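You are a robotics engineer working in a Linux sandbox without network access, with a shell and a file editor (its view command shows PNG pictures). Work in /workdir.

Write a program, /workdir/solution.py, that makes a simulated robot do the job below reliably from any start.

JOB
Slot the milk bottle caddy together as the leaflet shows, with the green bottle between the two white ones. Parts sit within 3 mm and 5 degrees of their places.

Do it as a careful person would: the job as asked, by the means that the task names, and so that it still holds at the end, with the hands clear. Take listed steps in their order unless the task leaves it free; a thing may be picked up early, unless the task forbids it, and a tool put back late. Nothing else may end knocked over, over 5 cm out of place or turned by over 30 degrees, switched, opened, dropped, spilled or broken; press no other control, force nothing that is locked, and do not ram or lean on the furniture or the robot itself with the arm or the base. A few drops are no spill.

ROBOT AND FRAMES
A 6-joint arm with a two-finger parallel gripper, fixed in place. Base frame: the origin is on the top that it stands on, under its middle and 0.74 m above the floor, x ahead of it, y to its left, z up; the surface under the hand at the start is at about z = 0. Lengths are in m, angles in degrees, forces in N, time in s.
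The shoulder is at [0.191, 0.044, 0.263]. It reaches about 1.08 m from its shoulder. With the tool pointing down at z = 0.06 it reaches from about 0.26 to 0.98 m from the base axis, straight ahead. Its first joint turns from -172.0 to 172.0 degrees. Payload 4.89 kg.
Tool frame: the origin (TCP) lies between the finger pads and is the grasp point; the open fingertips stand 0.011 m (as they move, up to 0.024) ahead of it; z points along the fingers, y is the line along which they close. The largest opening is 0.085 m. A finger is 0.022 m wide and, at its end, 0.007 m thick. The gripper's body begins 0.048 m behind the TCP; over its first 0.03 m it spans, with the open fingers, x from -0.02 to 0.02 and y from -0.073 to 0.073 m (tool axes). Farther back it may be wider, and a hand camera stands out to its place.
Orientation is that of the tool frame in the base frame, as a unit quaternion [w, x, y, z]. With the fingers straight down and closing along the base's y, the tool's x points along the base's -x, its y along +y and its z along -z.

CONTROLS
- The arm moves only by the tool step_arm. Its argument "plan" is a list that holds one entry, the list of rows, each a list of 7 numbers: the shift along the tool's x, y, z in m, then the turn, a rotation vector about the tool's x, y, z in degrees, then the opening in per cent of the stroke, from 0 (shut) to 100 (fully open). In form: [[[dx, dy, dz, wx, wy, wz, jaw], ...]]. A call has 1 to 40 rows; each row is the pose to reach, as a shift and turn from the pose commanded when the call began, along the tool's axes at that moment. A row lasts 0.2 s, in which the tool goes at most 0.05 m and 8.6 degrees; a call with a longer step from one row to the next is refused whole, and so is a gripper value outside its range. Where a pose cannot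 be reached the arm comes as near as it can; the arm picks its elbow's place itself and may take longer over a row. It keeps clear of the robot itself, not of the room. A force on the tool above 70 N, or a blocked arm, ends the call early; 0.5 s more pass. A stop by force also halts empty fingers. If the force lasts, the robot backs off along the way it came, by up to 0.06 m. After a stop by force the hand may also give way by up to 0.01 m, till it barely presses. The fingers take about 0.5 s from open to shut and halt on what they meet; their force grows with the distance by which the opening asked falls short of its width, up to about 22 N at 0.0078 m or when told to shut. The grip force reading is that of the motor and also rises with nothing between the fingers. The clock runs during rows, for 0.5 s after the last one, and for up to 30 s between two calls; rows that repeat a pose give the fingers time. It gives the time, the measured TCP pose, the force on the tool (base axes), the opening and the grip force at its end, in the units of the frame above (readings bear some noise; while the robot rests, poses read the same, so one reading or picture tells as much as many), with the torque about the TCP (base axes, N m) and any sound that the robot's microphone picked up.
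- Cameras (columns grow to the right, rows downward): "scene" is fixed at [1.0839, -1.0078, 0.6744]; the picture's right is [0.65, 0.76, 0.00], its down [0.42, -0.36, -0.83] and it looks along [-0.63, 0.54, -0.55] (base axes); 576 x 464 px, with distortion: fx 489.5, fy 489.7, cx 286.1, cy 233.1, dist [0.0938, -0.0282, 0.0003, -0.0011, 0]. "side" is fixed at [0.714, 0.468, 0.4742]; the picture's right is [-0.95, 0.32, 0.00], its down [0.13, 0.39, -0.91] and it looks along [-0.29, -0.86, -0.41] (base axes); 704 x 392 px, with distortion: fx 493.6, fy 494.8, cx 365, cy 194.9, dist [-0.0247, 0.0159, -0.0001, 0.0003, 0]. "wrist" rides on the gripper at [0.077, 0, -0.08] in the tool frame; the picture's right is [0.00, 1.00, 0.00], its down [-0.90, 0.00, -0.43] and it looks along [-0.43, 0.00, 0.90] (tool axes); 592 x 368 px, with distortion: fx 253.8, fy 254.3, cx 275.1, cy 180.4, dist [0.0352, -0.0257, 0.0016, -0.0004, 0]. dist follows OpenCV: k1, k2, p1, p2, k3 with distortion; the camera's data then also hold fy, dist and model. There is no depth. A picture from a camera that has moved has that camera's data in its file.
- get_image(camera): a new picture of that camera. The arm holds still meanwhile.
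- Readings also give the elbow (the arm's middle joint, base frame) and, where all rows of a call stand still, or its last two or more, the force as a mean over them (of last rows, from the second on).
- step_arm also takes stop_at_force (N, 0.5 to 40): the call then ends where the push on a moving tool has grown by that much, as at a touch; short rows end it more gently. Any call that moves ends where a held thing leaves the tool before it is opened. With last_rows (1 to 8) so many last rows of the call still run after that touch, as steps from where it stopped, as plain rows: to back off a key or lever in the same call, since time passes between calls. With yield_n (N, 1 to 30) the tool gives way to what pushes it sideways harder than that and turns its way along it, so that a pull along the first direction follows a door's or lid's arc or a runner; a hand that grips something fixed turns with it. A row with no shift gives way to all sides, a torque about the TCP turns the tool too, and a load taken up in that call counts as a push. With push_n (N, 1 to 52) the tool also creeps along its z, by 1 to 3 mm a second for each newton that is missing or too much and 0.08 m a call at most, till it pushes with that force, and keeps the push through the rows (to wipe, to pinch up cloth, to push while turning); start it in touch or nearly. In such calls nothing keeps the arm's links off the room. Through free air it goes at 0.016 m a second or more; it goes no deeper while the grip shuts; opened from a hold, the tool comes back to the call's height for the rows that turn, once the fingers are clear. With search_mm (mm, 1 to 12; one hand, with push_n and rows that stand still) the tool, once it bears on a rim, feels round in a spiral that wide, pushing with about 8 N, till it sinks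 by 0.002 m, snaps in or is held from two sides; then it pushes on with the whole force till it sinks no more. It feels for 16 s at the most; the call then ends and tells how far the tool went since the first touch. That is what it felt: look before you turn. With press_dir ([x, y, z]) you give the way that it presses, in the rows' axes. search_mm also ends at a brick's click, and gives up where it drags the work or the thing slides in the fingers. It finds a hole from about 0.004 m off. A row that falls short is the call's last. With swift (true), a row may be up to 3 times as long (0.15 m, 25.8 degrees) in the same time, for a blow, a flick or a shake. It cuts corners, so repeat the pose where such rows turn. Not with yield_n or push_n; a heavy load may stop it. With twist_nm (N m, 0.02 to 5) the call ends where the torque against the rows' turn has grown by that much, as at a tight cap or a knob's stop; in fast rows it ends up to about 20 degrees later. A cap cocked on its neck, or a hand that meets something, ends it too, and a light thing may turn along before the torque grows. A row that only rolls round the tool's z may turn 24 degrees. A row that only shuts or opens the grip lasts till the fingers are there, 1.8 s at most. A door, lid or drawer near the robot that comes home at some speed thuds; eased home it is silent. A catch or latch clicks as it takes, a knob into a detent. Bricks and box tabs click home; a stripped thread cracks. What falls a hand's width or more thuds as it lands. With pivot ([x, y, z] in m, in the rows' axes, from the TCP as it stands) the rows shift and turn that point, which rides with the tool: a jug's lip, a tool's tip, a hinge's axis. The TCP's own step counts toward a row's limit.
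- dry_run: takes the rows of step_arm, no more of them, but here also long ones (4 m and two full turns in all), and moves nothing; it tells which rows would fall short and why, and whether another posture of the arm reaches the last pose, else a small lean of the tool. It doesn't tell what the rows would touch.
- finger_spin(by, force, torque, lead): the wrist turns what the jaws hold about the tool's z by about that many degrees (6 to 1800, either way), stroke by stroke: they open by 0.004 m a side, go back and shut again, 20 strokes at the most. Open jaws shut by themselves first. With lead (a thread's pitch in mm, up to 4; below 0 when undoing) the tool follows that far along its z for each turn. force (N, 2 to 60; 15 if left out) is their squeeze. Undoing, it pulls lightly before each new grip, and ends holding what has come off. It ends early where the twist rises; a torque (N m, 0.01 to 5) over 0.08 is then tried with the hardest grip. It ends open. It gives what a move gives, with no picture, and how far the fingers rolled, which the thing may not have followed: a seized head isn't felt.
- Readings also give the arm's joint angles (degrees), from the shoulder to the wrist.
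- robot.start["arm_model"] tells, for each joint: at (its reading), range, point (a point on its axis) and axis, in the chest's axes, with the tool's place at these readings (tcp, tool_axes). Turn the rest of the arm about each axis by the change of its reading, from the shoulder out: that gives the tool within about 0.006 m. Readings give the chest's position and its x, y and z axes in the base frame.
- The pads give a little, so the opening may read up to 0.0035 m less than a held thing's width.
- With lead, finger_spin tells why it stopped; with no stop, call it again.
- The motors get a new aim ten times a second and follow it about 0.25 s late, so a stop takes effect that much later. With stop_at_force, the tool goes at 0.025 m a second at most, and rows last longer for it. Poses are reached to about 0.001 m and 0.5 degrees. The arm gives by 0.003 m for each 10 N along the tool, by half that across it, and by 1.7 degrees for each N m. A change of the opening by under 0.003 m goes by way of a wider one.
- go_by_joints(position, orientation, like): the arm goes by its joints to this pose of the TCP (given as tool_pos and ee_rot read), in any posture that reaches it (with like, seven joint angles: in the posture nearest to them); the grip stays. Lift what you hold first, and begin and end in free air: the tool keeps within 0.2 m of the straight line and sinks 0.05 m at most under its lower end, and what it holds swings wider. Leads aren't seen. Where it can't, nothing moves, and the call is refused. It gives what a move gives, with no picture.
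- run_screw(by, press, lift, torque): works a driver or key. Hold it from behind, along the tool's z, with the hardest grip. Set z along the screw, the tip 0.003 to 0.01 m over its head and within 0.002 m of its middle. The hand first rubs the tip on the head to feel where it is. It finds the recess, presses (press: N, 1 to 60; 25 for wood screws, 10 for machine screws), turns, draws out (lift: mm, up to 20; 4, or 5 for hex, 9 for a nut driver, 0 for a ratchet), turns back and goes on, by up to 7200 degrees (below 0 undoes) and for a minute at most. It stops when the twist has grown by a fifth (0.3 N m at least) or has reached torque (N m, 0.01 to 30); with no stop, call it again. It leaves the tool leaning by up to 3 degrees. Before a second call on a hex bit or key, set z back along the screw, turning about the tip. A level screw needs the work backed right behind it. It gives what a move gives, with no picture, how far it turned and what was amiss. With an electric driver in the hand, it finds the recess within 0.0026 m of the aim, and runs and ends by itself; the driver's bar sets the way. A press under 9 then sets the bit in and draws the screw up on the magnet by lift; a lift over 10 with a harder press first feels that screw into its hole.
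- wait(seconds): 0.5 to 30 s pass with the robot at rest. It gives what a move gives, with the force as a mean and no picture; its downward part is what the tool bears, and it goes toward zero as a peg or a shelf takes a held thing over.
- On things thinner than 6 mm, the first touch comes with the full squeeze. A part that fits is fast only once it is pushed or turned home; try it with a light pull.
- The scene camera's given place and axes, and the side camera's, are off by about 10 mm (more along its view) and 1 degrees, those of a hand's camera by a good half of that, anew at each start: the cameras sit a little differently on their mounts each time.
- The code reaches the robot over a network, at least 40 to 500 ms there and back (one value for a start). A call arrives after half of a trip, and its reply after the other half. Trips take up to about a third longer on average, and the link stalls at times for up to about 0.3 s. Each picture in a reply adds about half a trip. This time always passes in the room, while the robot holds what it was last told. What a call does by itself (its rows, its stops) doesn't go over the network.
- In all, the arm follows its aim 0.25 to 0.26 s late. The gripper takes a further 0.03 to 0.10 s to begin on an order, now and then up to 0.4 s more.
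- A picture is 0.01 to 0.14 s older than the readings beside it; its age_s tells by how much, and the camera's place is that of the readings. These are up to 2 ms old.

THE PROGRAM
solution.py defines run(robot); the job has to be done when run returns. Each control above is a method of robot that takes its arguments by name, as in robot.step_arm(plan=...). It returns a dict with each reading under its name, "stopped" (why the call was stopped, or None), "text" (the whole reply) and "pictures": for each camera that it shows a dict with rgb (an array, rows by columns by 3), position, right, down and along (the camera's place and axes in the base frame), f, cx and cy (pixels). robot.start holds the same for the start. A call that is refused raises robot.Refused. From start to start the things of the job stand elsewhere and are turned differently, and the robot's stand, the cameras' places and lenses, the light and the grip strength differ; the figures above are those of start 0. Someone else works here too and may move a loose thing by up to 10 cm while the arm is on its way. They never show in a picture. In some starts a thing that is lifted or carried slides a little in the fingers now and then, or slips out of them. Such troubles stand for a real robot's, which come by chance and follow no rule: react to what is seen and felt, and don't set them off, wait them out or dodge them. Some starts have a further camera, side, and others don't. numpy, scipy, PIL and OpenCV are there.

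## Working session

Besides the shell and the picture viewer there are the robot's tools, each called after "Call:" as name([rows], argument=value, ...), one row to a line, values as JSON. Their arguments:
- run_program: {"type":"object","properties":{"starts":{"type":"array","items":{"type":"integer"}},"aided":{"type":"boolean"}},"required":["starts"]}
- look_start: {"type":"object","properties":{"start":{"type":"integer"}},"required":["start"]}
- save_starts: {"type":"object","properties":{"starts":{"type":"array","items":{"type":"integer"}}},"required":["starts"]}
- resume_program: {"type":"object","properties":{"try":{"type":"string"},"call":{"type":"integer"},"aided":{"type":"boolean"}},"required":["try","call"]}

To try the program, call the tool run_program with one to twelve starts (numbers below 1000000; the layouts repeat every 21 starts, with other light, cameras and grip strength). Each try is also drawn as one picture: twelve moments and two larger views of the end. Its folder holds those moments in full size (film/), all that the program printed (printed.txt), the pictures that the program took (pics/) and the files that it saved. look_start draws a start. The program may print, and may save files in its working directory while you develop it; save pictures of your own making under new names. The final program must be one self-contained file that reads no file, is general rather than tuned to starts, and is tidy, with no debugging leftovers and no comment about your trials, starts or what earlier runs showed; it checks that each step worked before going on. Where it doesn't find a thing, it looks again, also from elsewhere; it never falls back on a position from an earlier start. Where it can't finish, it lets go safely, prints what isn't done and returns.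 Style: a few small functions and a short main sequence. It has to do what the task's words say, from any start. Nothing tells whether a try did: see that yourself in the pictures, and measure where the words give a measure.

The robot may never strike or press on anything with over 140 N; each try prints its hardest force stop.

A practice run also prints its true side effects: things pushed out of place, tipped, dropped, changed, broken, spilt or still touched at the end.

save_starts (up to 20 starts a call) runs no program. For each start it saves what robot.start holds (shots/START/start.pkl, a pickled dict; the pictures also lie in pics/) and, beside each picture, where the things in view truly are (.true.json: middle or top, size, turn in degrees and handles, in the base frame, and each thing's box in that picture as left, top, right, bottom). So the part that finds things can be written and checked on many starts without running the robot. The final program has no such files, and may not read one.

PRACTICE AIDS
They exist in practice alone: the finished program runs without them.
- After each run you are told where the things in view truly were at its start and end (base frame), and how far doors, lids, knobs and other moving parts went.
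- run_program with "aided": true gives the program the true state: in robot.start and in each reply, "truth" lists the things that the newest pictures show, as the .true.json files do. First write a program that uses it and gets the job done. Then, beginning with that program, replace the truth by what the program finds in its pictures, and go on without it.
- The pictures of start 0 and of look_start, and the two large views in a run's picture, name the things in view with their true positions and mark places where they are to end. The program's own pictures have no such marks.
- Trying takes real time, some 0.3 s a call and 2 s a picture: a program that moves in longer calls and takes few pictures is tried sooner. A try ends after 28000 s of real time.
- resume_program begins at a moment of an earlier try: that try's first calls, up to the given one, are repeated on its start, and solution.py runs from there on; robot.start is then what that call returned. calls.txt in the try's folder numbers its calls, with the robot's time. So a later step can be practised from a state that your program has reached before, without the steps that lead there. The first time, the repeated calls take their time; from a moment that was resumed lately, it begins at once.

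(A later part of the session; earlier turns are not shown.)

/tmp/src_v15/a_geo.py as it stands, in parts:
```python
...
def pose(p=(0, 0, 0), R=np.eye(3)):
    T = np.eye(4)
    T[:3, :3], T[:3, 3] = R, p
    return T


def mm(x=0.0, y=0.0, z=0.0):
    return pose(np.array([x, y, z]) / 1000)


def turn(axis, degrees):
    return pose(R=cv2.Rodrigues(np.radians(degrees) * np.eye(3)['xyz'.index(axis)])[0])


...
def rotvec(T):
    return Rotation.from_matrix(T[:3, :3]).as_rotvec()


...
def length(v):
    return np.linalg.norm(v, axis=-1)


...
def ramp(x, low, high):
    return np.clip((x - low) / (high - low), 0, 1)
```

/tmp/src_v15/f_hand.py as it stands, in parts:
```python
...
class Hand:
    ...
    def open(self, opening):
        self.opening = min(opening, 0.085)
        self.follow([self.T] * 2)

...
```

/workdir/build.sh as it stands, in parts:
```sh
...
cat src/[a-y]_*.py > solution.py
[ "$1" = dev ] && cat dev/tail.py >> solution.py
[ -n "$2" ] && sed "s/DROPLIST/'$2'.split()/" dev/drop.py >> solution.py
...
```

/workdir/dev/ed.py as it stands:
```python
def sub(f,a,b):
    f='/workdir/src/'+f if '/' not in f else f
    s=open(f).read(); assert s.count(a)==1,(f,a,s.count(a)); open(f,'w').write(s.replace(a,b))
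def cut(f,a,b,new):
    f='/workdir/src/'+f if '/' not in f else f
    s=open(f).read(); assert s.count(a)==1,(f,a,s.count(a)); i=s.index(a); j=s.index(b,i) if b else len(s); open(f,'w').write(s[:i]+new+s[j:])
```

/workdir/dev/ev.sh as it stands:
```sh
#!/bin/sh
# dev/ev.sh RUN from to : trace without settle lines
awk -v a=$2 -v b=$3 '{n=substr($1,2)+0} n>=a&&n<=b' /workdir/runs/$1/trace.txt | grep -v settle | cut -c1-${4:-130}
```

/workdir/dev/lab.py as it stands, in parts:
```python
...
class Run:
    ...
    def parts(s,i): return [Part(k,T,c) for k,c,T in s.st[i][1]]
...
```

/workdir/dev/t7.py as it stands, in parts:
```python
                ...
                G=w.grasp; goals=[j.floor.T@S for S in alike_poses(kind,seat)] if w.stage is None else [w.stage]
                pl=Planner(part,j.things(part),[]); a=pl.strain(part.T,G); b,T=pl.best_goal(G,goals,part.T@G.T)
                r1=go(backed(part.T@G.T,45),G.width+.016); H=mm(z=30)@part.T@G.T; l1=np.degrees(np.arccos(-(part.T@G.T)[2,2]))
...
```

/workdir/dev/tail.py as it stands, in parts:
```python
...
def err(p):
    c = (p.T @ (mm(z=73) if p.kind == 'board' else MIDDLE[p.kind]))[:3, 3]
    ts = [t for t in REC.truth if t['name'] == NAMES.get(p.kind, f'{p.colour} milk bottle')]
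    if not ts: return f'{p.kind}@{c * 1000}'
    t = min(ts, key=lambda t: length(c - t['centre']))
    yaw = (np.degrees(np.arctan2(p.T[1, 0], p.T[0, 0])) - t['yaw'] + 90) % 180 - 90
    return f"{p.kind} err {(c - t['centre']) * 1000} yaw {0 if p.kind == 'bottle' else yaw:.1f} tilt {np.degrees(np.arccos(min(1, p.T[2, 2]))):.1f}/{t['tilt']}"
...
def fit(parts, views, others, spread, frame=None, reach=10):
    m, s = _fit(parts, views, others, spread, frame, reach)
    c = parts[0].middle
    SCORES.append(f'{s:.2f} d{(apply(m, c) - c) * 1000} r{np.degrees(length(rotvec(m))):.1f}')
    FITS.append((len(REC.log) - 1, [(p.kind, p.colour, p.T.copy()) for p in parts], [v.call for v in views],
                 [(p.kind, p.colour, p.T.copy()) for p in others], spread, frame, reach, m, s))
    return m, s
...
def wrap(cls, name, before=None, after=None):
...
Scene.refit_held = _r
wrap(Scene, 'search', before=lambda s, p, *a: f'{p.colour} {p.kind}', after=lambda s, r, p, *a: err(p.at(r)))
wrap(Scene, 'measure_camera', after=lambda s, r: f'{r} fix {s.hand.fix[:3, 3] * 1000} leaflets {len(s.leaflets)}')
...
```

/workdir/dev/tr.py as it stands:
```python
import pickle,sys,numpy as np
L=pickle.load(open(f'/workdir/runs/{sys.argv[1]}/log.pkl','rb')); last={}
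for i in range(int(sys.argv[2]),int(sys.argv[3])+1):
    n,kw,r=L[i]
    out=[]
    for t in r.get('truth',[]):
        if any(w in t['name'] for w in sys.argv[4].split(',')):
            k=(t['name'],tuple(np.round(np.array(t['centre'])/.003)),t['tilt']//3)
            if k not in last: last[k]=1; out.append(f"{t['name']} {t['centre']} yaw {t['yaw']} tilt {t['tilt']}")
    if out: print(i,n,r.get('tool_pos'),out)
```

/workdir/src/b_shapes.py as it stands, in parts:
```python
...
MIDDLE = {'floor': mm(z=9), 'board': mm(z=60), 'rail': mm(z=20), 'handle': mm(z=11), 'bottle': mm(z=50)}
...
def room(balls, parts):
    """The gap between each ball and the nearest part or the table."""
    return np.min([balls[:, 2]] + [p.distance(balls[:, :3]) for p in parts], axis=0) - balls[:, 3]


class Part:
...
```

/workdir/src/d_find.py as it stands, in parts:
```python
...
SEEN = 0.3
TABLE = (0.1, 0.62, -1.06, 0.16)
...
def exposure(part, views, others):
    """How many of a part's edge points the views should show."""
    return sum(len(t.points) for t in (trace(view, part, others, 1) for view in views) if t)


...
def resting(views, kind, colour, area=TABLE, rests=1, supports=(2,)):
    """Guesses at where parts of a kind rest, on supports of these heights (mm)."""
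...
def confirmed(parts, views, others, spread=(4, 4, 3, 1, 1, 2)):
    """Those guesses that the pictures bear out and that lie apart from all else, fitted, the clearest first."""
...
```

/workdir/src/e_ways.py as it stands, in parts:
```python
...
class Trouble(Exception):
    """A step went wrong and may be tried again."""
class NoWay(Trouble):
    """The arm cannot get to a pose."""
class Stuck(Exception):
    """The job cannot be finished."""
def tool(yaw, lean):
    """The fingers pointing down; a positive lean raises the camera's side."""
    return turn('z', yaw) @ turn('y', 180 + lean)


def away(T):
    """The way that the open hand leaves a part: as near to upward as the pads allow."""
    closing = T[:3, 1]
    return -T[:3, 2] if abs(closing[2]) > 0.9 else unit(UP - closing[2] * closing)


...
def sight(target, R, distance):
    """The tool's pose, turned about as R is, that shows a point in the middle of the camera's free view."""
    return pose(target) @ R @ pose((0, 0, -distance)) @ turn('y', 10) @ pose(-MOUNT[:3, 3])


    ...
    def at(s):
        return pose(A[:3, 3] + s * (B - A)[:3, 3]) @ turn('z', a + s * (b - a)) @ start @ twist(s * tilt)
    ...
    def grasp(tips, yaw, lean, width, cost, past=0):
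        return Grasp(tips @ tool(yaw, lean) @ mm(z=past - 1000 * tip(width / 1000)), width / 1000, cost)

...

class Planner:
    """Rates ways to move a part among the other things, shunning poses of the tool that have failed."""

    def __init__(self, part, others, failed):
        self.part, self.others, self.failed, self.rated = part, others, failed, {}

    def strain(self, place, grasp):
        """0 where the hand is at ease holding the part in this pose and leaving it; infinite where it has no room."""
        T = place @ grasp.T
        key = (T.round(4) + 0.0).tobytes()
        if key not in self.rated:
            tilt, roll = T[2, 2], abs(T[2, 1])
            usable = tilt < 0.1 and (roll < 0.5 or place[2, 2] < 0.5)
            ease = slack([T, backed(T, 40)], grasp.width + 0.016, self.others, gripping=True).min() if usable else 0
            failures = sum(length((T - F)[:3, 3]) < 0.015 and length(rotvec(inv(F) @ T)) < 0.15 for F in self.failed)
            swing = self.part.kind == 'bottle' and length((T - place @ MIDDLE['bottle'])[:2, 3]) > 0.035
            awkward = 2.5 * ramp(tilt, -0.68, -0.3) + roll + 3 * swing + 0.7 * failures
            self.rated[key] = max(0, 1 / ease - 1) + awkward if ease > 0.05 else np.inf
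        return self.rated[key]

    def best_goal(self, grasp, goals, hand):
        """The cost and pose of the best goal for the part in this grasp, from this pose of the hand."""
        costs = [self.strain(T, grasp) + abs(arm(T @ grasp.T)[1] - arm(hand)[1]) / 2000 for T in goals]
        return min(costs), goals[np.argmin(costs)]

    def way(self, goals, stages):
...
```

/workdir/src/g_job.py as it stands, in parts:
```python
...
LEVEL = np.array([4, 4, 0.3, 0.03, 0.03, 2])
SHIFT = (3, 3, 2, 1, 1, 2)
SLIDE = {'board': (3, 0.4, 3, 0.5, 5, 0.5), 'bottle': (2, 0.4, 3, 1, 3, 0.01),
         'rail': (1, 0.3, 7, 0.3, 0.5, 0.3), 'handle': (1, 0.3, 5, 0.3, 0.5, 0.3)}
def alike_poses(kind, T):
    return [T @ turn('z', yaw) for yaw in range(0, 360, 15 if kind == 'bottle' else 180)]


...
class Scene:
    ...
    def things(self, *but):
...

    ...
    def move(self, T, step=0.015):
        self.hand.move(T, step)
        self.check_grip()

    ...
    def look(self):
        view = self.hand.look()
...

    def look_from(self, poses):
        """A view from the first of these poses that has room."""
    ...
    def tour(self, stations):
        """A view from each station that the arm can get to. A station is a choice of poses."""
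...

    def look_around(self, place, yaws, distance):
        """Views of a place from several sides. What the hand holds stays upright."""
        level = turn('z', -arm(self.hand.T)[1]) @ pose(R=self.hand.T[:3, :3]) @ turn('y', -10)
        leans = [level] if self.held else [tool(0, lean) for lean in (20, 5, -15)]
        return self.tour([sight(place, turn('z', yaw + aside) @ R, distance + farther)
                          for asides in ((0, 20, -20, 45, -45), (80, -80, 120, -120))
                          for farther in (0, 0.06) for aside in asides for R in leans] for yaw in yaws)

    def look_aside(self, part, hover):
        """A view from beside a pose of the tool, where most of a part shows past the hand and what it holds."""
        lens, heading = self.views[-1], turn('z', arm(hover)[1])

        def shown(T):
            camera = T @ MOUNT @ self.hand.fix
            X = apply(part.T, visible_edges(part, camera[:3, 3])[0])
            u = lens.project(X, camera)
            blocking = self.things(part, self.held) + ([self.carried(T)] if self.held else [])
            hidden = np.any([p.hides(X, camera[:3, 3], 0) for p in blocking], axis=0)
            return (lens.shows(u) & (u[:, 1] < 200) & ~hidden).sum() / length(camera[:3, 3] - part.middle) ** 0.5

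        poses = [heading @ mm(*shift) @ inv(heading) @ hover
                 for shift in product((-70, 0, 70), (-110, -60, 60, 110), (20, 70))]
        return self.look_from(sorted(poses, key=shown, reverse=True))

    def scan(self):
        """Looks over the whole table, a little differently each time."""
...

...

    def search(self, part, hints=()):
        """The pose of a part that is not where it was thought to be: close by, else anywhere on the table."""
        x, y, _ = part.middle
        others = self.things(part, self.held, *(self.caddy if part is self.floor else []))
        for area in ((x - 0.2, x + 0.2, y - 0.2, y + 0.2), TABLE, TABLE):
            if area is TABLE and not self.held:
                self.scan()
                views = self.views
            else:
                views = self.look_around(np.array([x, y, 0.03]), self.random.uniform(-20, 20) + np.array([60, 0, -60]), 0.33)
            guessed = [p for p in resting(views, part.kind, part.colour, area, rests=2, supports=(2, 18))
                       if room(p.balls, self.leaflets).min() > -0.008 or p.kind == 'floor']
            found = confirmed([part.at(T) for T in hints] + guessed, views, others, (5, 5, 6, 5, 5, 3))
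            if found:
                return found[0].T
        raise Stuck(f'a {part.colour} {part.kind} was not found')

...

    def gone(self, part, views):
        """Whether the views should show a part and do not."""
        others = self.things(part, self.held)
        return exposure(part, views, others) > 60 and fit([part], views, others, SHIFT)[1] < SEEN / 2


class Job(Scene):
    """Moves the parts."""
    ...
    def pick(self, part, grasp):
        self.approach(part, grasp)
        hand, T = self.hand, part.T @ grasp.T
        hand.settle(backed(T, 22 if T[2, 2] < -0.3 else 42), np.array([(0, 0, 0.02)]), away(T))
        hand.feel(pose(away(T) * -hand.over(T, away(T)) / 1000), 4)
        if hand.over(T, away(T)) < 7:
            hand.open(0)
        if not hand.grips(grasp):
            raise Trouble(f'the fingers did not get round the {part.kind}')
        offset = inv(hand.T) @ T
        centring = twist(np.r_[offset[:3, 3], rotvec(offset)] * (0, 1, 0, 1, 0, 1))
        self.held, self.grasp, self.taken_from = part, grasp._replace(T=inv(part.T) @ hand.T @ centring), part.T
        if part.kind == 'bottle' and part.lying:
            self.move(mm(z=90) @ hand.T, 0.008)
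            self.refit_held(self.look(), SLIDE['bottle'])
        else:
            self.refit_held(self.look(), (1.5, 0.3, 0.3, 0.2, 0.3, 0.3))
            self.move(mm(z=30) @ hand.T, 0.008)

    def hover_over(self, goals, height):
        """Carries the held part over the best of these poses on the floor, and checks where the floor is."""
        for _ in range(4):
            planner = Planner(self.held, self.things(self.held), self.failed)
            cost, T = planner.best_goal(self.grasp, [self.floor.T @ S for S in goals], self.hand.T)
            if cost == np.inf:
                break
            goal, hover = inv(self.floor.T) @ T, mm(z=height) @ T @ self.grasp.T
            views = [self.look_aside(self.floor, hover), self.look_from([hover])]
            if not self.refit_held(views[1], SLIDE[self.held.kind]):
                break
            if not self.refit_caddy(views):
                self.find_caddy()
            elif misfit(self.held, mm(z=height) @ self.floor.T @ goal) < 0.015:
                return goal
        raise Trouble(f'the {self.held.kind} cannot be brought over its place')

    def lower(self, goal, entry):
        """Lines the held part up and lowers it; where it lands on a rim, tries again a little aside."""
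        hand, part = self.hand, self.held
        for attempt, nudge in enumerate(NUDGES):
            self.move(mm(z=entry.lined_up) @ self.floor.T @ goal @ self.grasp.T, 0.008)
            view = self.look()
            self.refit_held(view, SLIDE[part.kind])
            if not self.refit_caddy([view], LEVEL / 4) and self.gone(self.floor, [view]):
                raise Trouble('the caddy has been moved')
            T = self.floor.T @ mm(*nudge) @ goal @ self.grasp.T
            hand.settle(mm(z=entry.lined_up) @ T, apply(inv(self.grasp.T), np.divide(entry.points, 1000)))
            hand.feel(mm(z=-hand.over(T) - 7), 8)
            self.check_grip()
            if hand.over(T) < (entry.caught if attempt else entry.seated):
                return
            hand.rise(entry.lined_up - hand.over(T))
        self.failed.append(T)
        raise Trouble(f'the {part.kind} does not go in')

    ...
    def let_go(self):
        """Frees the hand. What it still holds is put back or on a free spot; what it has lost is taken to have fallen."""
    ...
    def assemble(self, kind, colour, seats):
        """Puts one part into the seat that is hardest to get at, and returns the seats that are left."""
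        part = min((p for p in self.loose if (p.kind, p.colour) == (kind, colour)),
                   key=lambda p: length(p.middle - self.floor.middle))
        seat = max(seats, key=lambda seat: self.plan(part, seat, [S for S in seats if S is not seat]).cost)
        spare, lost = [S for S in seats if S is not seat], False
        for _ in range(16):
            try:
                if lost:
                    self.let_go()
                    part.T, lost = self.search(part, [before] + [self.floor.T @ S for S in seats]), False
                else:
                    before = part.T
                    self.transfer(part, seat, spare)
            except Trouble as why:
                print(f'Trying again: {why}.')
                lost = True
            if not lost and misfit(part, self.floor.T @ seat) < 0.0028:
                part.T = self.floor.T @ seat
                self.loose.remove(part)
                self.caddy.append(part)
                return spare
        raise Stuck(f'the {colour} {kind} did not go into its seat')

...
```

```bash
cd /workdir && python3 dev/tr.py 018_start0 25 345 floor,white\ milk | cut -c1-250; dev/ev.sh 018_start0 225 350
```

```text
25 get_image None ['caddy floor [0.384, -0.414, 0.009] yaw -154.0 tilt 0', 'white milk bottle [0.485, -0.657, 0.054] yaw -173.0 tilt 0', 'white milk bottle [0.495, -0.742, 0.054] yaw -173.0 tilt 0']
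249 step_arm [0.4849, -0.657, 0.1418] ['white milk bottle [0.484, -0.658, 0.084] yaw -173.0 tilt 0']
250 step_arm [0.3096, -0.311, 0.267] ['white milk bottle [0.308, -0.312, 0.209] yaw 169.0 tilt 1']
252 step_arm [0.3299, -0.441, 0.1981] ['white milk bottle [0.329, -0.442, 0.14] yaw 168.0 tilt 0']
254 step_arm [0.3334, -0.4408, 0.1301] ['white milk bottle [0.332, -0.441, 0.072] yaw 169.0 tilt 0']
256 step_arm [0.3313, -0.4401, 0.1321] ['white milk bottle [0.33, -0.441, 0.074] yaw 169.0 tilt 1']
257 step_arm [0.3318, -0.4396, 0.1146] ['white milk bottle [0.33, -0.441, 0.056] yaw 169.0 tilt 0']
274 step_arm [0.4958, -0.7417, 0.1431] ['white milk bottle [0.496, -0.742, 0.085] yaw -172.0 tilt 0']
275 step_arm [0.5119, -0.4708, 0.2669] ['white milk bottle [0.512, -0.47, 0.209] yaw 123.0 tilt 0']
277 step_arm [0.408, -0.3713, 0.2851] ['white milk bottle [0.408, -0.371, 0.227] yaw 124.0 tilt 0']
278 step_arm [0.4365, -0.3904, 0.1968] ['white milk bottle [0.437, -0.391, 0.139] yaw 123.0 tilt 0']
280 step_arm [0.4503, -0.5208, 0.2165] ['white milk bottle [0.477, -0.497, 0.17] yaw 125.0 tilt 38']
282 step_arm [0.431, -0.3917, 0.1947] ['caddy floor [0.378, -0.389, 0.009] yaw -142.0 tilt 0', 'white milk bottle [0.331, -0.425, 0.056] yaw -180.0 tilt 0', 'white milk bottle [0.458, -0.368, 0.149] yaw 125.0 tilt 38']
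284 step_arm [0.4314, -0.3961, 0.129] ['caddy floor [0.399, -0.367, 0.009] yaw -136.0 tilt 0', 'white milk bottle [0.355, -0.408, 0.056] yaw -174.0 tilt 0', 'white milk bottle [0.472, -0.364, 0.105] yaw 125.0 tilt 69']
286 step_arm [0.432, -0.3925, 0.1296] ['white milk bottle [0.357, -0.406, 0.056] yaw -173.0 tilt 0', 'white milk bottle [0.472, -0.361, 0.105] yaw 124.0 tilt 69']
290 step_arm [0.4299, -0.3952, 0.1033] ['caddy floor [0.405, -0.361, 0.009] yaw -134.0 tilt 0', 'white milk bottle [0.362, -0.403, 0.056] yaw -172.0 tilt 0', 'white milk bottle [0.472, -0.362, 0.092] yaw 127.0 tilt 85']
291 step_arm [0.4308, -0.3945, 0.1031] ['white milk bottle [0.476, -0.369, 0.085] yaw 107.0 tilt 71']
292 step_arm [0.43, -0.3948, 0.148] ['white milk bottle [0.482, -0.425, 0.052] yaw 176.0 tilt 4']
293 get_image None ['white milk bottle [0.481, -0.428, 0.051] yaw 179.0 tilt 3']
294 step_arm [0.3382, -0.395, 0.1677] ['white milk bottle [0.479, -0.427, 0.05] yaw 180.0 tilt 0']
315 step_arm [0.365, -0.4007, 0.1422] ['white milk bottle [0.363, -0.401, 0.086] yaw -172.0 tilt 0']
316 step_arm [0.4057, -0.4502, 0.2304] ['caddy floor [0.412, -0.368, 0.009] yaw -130.0 tilt 0', 'white milk bottle [0.404, -0.451, 0.175] yaw -175.0 tilt 1']
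317 step_arm [0.4233, -0.5184, 0.2677] ['white milk bottle [0.422, -0.519, 0.212] yaw -176.0 tilt 0']
319 step_arm [0.4392, -0.3906, 0.196] ['white milk bottle [0.438, -0.391, 0.14] yaw -176.0 tilt 0']
321 step_arm [0.3913, -0.3959, 0.2737] ['white milk bottle [0.39, -0.397, 0.218] yaw -141.0 tilt 1']
323 step_arm [0.4042, -0.4136, 0.2762] ['white milk bottle [0.402, -0.414, 0.22] yaw 159.0 tilt 0']
325 step_arm [0.394, -0.4304, 0.275] ['white milk bottle [0.394, -0.429, 0.219] yaw 99.0 tilt 0']
327 step_arm [0.3888, -0.3996, 0.275] ['white milk bottle [0.388, -0.401, 0.219] yaw -131.0 tilt 1']
329 step_arm [0.4001, -0.411, 0.2749] ['white milk bottle [0.399, -0.411, 0.219] yaw 169.0 tilt 1']
331 step_arm [0.3963, -0.427, 0.2746] ['white milk bottle [0.396, -0.426, 0.219] yaw 109.0 tilt 0']
333 step_arm [0.3912, -0.4001, 0.2765] ['white milk bottle [0.39, -0.401, 0.221] yaw -146.0 tilt 0']
335 step_arm [0.4009, -0.4135, 0.2751] ['white milk bottle [0.4, -0.414, 0.219] yaw 155.0 tilt 0']
337 step_arm [0.393, -0.4282, 0.2751] ['white milk bottle [0.392, -0.427, 0.219] yaw 94.0 tilt 0']
339 step_arm [0.4859, -0.6603, 0.1423] ['white milk bottle [0.485, -0.659, 0.087] yaw 95.0 tilt 0']
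341 step_arm [0.4847, -0.658, 0.1283] ['white milk bottle [0.484, -0.657, 0.073] yaw 95.0 tilt 0']
342 step_arm [0.4857, -0.6585, 0.1281] ['white milk bottle [0.485, -0.658, 0.072] yaw 95.0 tilt 0']
[232 409] feel left [0.5 0.3 6. ] r [ 0.1 -0.2  0. ] gap 0.0082
[237 415] refit_caddy -> 0.52 d[ 0. -0. -0.] r0.0 floor err [-0.1 -0.2  0. ] yaw 0.3 tilt 0.0/0
[237 415] refit -> 0.46 d[ 0.3 -0.3 -0.7] r0.4 rail err [ 0.1 -0.6 -0.7] yaw 0.3 tilt 0.4/0
[237 415] plan -> bottle cost 1.00 g[48] stage False
[237 415] plan -> bottle cost 1.00 g[48] stage False
[237 415] plan -> bottle cost 1.00 g[48] stage False
[237 415] pick ==== white bottle
[242 430] refit -> 0.39 d[-0.4  0.3  0.9] r0.4 bottle err [ 0.2 -0.7  1. ] yaw 0.0 tilt 0.3/0
[246 437] feel left [1.3 0.2 0.1] r [-0. -0.  0.] gap 0.0514
[248 438] refit_held -> 0.36 d[-0.5 -0.2 -0. ] r0.1 bottle err [ 0.2 -1.   0.9] yaw 0.0 tilt 0.3/0 n 21
[253 447] refit_held -> 0.38 d[3.4 3.  0.1] r6.1 bottle err [-0.6 -0.9  1.7] yaw 0.0 tilt 0.4/0 n 21
[253 447] refit_caddy -> 0.43 d[ 0.  -0.1  0.1] r0.1 floor err [-0.1 -0.3  0.2] yaw 0.2 tilt 0.0/0
[255 450] refit_held -> 0.40 d[2.5 2.8 0.1] r5.3 bottle err [ 0.1 -1.   1.7] yaw 0.0 tilt 0.4/0 n 21
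[255 450] refit_caddy -> 0.39 d[-0.2  0.2  0. ] r0.0 floor err [-0.2 -0.2  0.2] yaw 0.2 tilt 0.0/0
[257 455] feel left [0.5 0.5 9.1] r [0. 0. 0.] gap 0.0344
[262 461] refit_caddy -> 0.38 d[0.1 0.  0.1] r0.1 floor err [-0.1 -0.1  0.2] yaw 0.3 tilt 0.0/0
[262 461] refit -> 0.46 d[0.4 1.1 0.4] r0.2 bottle err [0.5 0.4 0.6] yaw 0.0 tilt 0.2/0
[262 461] plan -> bottle cost 1.00 g[228] stage False
[262 461] plan -> bottle cost 1.00 g[228] stage False
[262 461] pick ==== white bottle
[267 476] refit -> 0.41 d[-0.1  0.5  1.4] r0.1 bottle err [0.7 0.3 1.6] yaw 0.0 tilt 0.2/0
[271 482] feel left [-0.1  0.1 -0.3] r [0. 0. 0.] gap 0.0514
[273 484] refit_held -> 0.40 d[ 0.2  0.2 -0.1] r0.1 bottle err [0.7 0.3 1.4] yaw 0.0 tilt 0.2/0 n 21
[279 494] refit_held -> 0.32 d[ 0.  -0.1  0.2] r0.8 bottle err [-22.1 -19.8  12.6] yaw 0.0 tilt 41.5/0 n 21
[279 494] refit_caddy -> 0.42 d[ 0.4 -0.4 -0. ] r0.0 floor err [ 0.3 -0.5  0.2] yaw 0.3 tilt 0.0/0
[283 500] refit_held -> 0.31 d[3.4 3.5 2.9] r6.8 bottle err [-19.9 -19.5  -7.5] yaw 0.0 tilt 0.3/38 n 21
[283 500] refit_caddy -> 0.30 d[-0.1 -0.2 -0. ] r0.1 floor err [  6.2 -26.7   0.2] yaw -11.7 tilt 0.0/0
[285 503] refit_held -> 0.21 d[0.9 0.7 0.8] r1.4 bottle err [-34.  -27.4 -29.7] yaw 0.0 tilt 0.1/69 n 21
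[285 503] refit_caddy -> 0.00 d[ 0. -0. -0.] r0.0 floor err [-14.8 -48.7   0.2] yaw -17.7 tilt 0.0/0
[290 511] feel left [-1.1 -1.1  0.4] r [ 0. -0. -0.] gap 0.0338
[295 517] refit_caddy -> 0.03 d[ 3.4 -0.4 -0. ] r0.5 floor err [-20.8 -55.7   0.2] yaw -19.7 tilt 0.0/0
[295 517] refit -> 0.06 d[ 0.   0.7 -0. ] r1.3 bottle err [-41.1  37.9   6.2] yaw 0.0 tilt 0.0/0
[295 517] let_go 
[297 520] search white bottle
[304 536] search -> bottle err [ 0.1 -0.3  0.5] yaw 0.0 tilt 0.4/0
[304 536] plan -> bottle cost 1.00 g[24] stage False
[304 536] pick ==== white bottle
[309 550] refit -> 0.33 d[-0.3  0.7 -0.5] r0.7 bottle err [-0.2  0.4 -0. ] yaw 0.0 tilt 0.3/0
[312 556] feel left [ 0.1 -1.2 -0.9] r [ 0.  -0.1 -0.1] gap 0.0509
[314 557] refit_held -> 0.14 d[0.6 0.4 0. ] r0.0 bottle err [ 1.1  0.1 -0.1] yaw 0.0 tilt 0.2/0 n 21
[320 567] refit_held -> 0.45 d[-1.8 -0.1  1.7] r0.5 bottle err [ 0.1 -0.6  1.8] yaw 0.0 tilt 0.3/0 n 1
[320 567] refit_caddy -> 0.03 d[ 1.2  1.7 -0. ] r0.3 floor err [-27.8 -47.7   0.2] yaw -23.7 tilt 0.0/0
[320 567] search walnut floor
[338 604] search raised Stuck('a walnut floor was not found')
[338 604] let_go 
[340 611] refit_held -> 0.33 d[-1.8  4.  -0. ] r5.8 bottle err [ 1.  -0.3  1. ] yaw 0.0 tilt 0.6/0 n 21
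[343 617] feel left [ 0.2 -0.9 12. ] r [-0.  0.  0.] gap 0.0345
```

View /workdir/runs/018_start0/film.png

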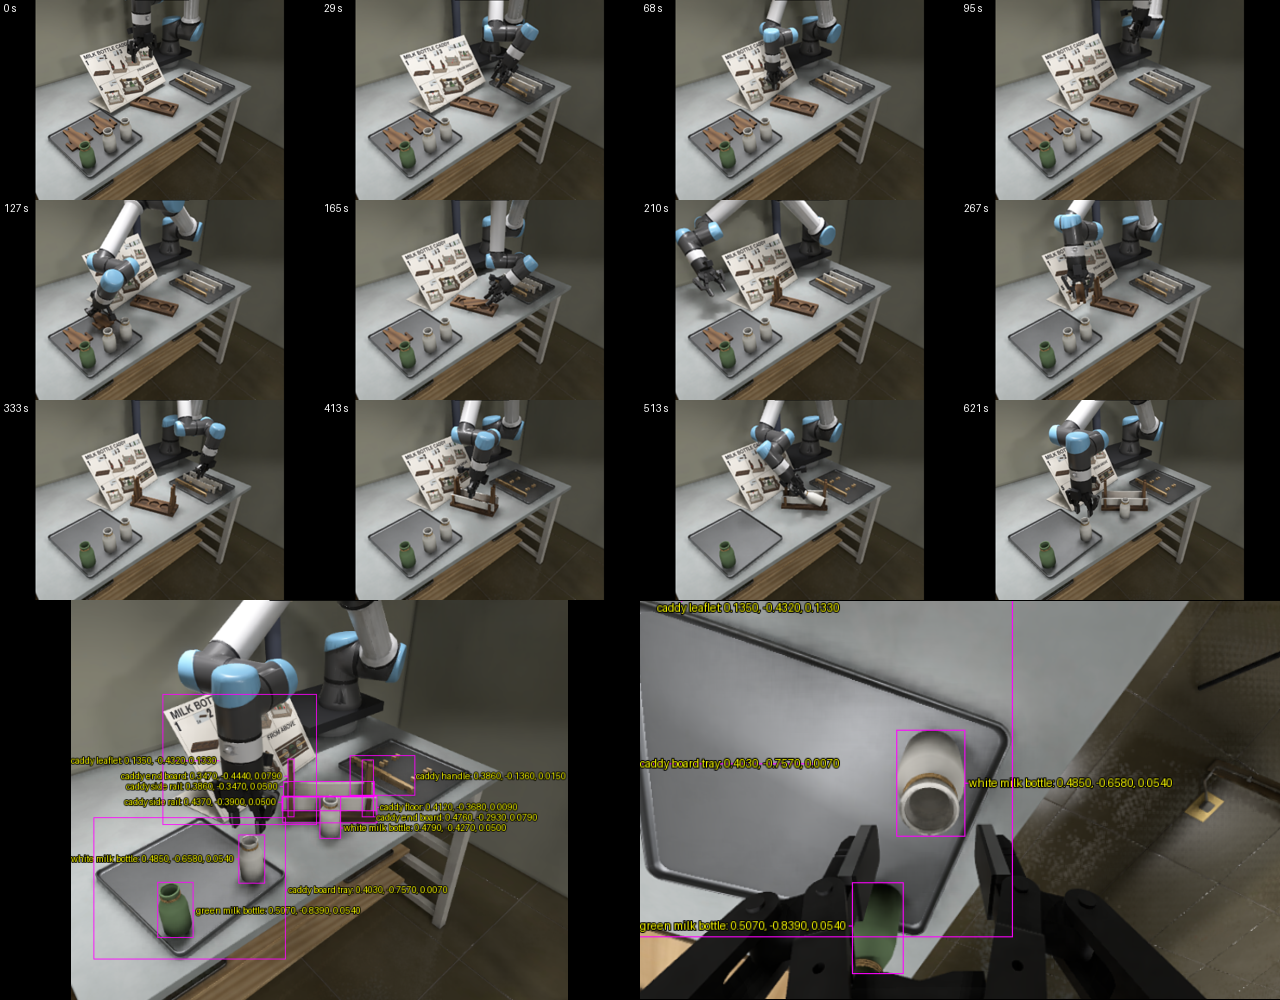

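```bash
cd /workdir && python3 - <<'E'
exec(open('dev/ed.py').read())
cut('g_job.py',"    def look_around(","    def look_aside(",'''    def look_around(self, place, yaws, distance):
        """Views of a place from several sides."""
        return self.tour([sight(place, tool(yaw + aside, lean), distance + farther)
                          for asides in ((0, 20, -20, 45, -45), (80, -80, 120, -120))
                          for farther in (0, 0.06) for aside in asides for lean in (20, 5, -15)] for yaw in yaws)

''')
cut('g_job.py',"    def search(self","    def gone(",'''    def sweeps(self, place):
        """Ever wider looks for a thing: views of the area round its last place, then of the whole table."""
        x, y, _ = place
        yaws = self.random.uniform(-20, 20) + np.array([60, 0, -60])
        yield self.look_around(np.array([x, y, 0.03]), yaws, 0.33), (x - 0.2, x + 0.2, y - 0.2, y + 0.2)
        for _ in range(2):
            self.scan()
            yield self.views, TABLE

    def search(self, part, hints=()):
        """The pose of a part that may not be where it was thought to be."""
        for views, area in self.sweeps(part.middle):
            guessed = [p for p in resting(views, part.kind, part.colour, area, rests=2, supports=(2, 18))
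                       if room(p.balls, self.leaflets).min() > -0.008]
            found = confirmed([part.at(T) for T in hints] + guessed, views, self.things(part), (5, 5, 6, 5, 5, 3))
            if found:
                return found[0].T
        raise Stuck(f'a {part.colour} {part.kind} was not found')

    def refit(self, part, views, spread):
        motion, score = fit([part], views, self.things(part), spread)
        if score > SEEN:
            part.T = motion @ part.T
        return score > SEEN

    def fit_caddy(self, views, spread, guess=np.eye(4)):
        """How well the caddy's frame agrees with the views, and its motion, starting from a guessed one."""
        caddy = [p.at(guess @ p.T) for p in self.caddy]
        frame, rest = caddy[:3], caddy[3:] + self.things(self.held, *self.caddy)
        motion, score = fit(frame, views, rest, spread)
        return score, motion @ guess

    def refit_caddy(self, views, spread=LEVEL, guess=np.eye(4)):
        score, motion = self.fit_caddy(views, spread, guess)
        for part in self.caddy if score > SEEN else []:
            part.T = motion @ part.T
        return score

    def find_caddy(self):
        """Looks whether the caddy has been moved, and where to."""
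        floor = self.floor
        for views, area in self.sweeps(floor.middle):
            guessed = [min(alike_poses('floor', p.T), key=lambda T: length(rotvec(inv(T) @ floor.T)))
                       for p in resting(views, 'floor', 'walnut', area, supports=(1000 * floor.T[2, 3],))]
            motions = [T @ mm(x) @ inv(floor.T) for T in [floor.T] + guessed for x in (0, -60, 60)]
            best = max(motions, key=lambda motion: self.fit_caddy(views, 2 * LEVEL, motion)[0])
            if self.refit_caddy(views, 2 * LEVEL, best) > SEEN:
                return
        raise Stuck('the caddy was not found')

    def refit_held(self, view, spread, swings=(0,)):
        """Measures how the part sits between the pads, where it can slide, and swing by about these angles."""
        closing, up = self.hand.T[:3, 1], away(self.hand.T)
        frame = pose((self.hand.T @ mm(z=12))[:3, 3], np.array([np.cross(closing, up), closing, up]).T)
        view, best, start = copy(view), SEEN, self.held.T
        view.held = []
        for swing in swings:
            part = self.held.at(frame @ turn('y', swing) @ inv(frame) @ start)
            motion, score = fit([part], [view], self.things(self.held), spread, frame, reach=16)
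            if score > best:
                best, self.held.T = score, motion @ part.T
        self.grasp = self.grasp._replace(T=inv(self.held.T) @ self.hand.T)

''')
sub('g_job.py',"""        if part.kind == 'bottle' and part.lying:
            self.move(mm(z=90) @ hand.T, 0.008)
            self.refit_held(self.look(), SLIDE['bottle'])
""","""        if swings(part, T):
            self.move(mm(z=90) @ hand.T, 0.008)
            self.refit_held(self.look(), SLIDE['bottle'], range(-60, 61, 6))
""")
sub('e_ways.py',"""            swing = self.part.kind == 'bottle' and length((T - place @ MIDDLE['bottle'])[:2, 3]) > 0.035
            awkward = 2.5 * ramp(tilt, -0.68, -0.3) + roll + 3 * swing + 0.7 * failures
""","""            awkward = 2.5 * ramp(tilt, -0.68, -0.3) + roll + 3 * swings(self.part.at(place), T) + 0.7 * failures
""")
sub('e_ways.py',"class Planner:",'''def swings(part, T):
    """Whether a part is heavy enough, and held far enough from its middle, to swing when the tool lifts it."""
    return part.kind == 'bottle' and length((T[:3, 3] - part.middle)[:2]) > 0.035


class Planner:''')
cut('g_job.py',"    def hover_over(","    def lower(",'''    def hover_over(self, goals, height):
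        """Carries the held part over the best of these poses on the floor, and checks where the floor is."""
        planner = Planner(self.held, self.things(self.held), self.failed)
        T = planner.best_goal(self.grasp, [self.floor.T @ S for S in goals], self.hand.T)
        goal, hover = inv(self.floor.T) @ T, mm(z=height) @ T @ self.grasp.T
        views = [self.look_aside(self.floor, hover)]
        if not self.gone(self.floor, views):
            views.append(self.look_from([hover]))
            self.refit_held(views[1], SLIDE[self.held.kind])
        if len(views) < 2 or self.refit_caddy(views) < SEEN:
            raise Trouble('the caddy is not where it was')
        return goal

''')
sub('g_job.py',"""            if not self.refit_caddy([view], LEVEL / 4) and self.gone(self.floor, [view]):
                raise Trouble('the caddy has been moved')""","""            if self.refit_caddy([view], LEVEL / 4) < SEEN / 3:
                raise Trouble('the caddy is not where it was')""")
sub('e_ways.py','''        """The cost and pose of the best goal for the part in this grasp, from this pose of the hand."""''','''        """The best goal for the part in this grasp, from this pose of the hand."""''')
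sub('e_ways.py',"""        return min(costs), goals[np.argmin(costs)]
""","""        if min(costs) == np.inf:
            raise NoWay(f'the hand has no room to put the {self.part.kind} down')
        return goals[np.argmin(costs)]
""")
sub('g_job.py',"""                    self.let_go()
                    part.T, lost""","""                    self.let_go()
                    self.find_caddy()
                    part.T, lost""")
s=open('dev/t7.py').read()
s=s.replace("b,T=pl.best_goal(","T=pl.best_goal(")
open('dev/t7.py','w').write(s)
s=open('dev/tail.py').read()
s=s.replace("wrap(Scene, 'search',","wrap(Scene, 'find_caddy', after=lambda s, r: err(s.floor))\nwrap(Scene, 'search',")
open('dev/tail.py','w').write(s)
E
cat > /tmp/a.py <<'E'
exec(open('/workdir/dev/lab.py').read())
class R0: start={'ee_rot':[0,0,1,0],'tool_pos':[.4,-.4,.3],'finger_gap':.085}
# 1. the floor's score in the views from aside
o=[]
for d in sorted(glob.glob('/workdir/runs/01[38]_*')):
    R=Run(d.split('/')[-1])
    for f in R.fits:
        if f[1][0][0]=='floor' and len(f[2])==2 and R.st[f[2][0]][2] and f[8]>.3:
            v=R.view(f[2][0]); fl=Part('floor',f[1][0][2],'walnut'); oth=[Part(k,T,c) for k,c,T in f[1][1:]+f[3]]
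            o.append((fit([fl],[v],oth,SHIFT)[1],exposure(fl,[v],oth)))
o=np.array(o); print(len(o),o[np.argsort(o[:,0])[:8]].T, np.sort(o[:,1])[:5])
# 2. finding the moved caddy
R=Run('018_start0'); j=Job(R0); P=R.parts(300)
j.caddy=[p for p in P if p.kind not in('blocks','leaflet')][:6]; j.leaflets=[p for p in P if p.kind=='leaflet']; print([p.kind for p in j.caddy])
V=[R.view(i) for i in R.st if 298<=i<=304]
x,y,_=j.floor.middle; j.sweeps=lambda p:[(V,(x-.2,x+.2,y-.2,y+.2))]
t=time.time(); j.find_caddy(); print(j.floor.middle*1000,np.degrees(np.arctan2(j.floor.T[1,0],j.floor.T[0,0])),time.time()-t,j.fit_caddy(V,LEVEL)[0])
E
OMP_NUM_THREADS=1 python3 /tmp/a.py
```

```text
126 [[  0.31   0.36   0.36   0.38   0.38   0.38   0.38   0.39]
 [105.   151.   197.   201.   127.   175.    77.   150.  ]] [ 71.  77. 105. 112. 114.]
['floor', 'board', 'board', 'rail', 'rail', 'bottle']
[ 405.75 -360.71    9.37] 45.731925452552304 4.531424522399902 0.4597178600745874
```

```bash
cd /workdir; ls; cat build.sh; wc -l src/*.py; ls runs 2>/dev/null | tail -5
```

```text
__pycache__
build.sh
dev
pics
runs
shots
solution.py
src
start0
#!/bin/sh
cd /workdir
cat src/[a-y]_*.py > solution.py
[ "$1" = dev ] && cat dev/tail.py >> solution.py
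[ -n "$2" ] && sed "s/DROPLIST/'$2'.split()/" dev/drop.py >> solution.py
python3 -m py_compile solution.py && wc -l solution.py
   62 src/a_geo.py
  179 src/b_shapes.py
  169 src/c_vision.py
  134 src/d_find.py
  194 src/e_ways.py
   68 src/f_hand.py
  462 src/g_job.py
 1268 total
017_start9
018_start0
018_start21
018_start25
018_start37
```

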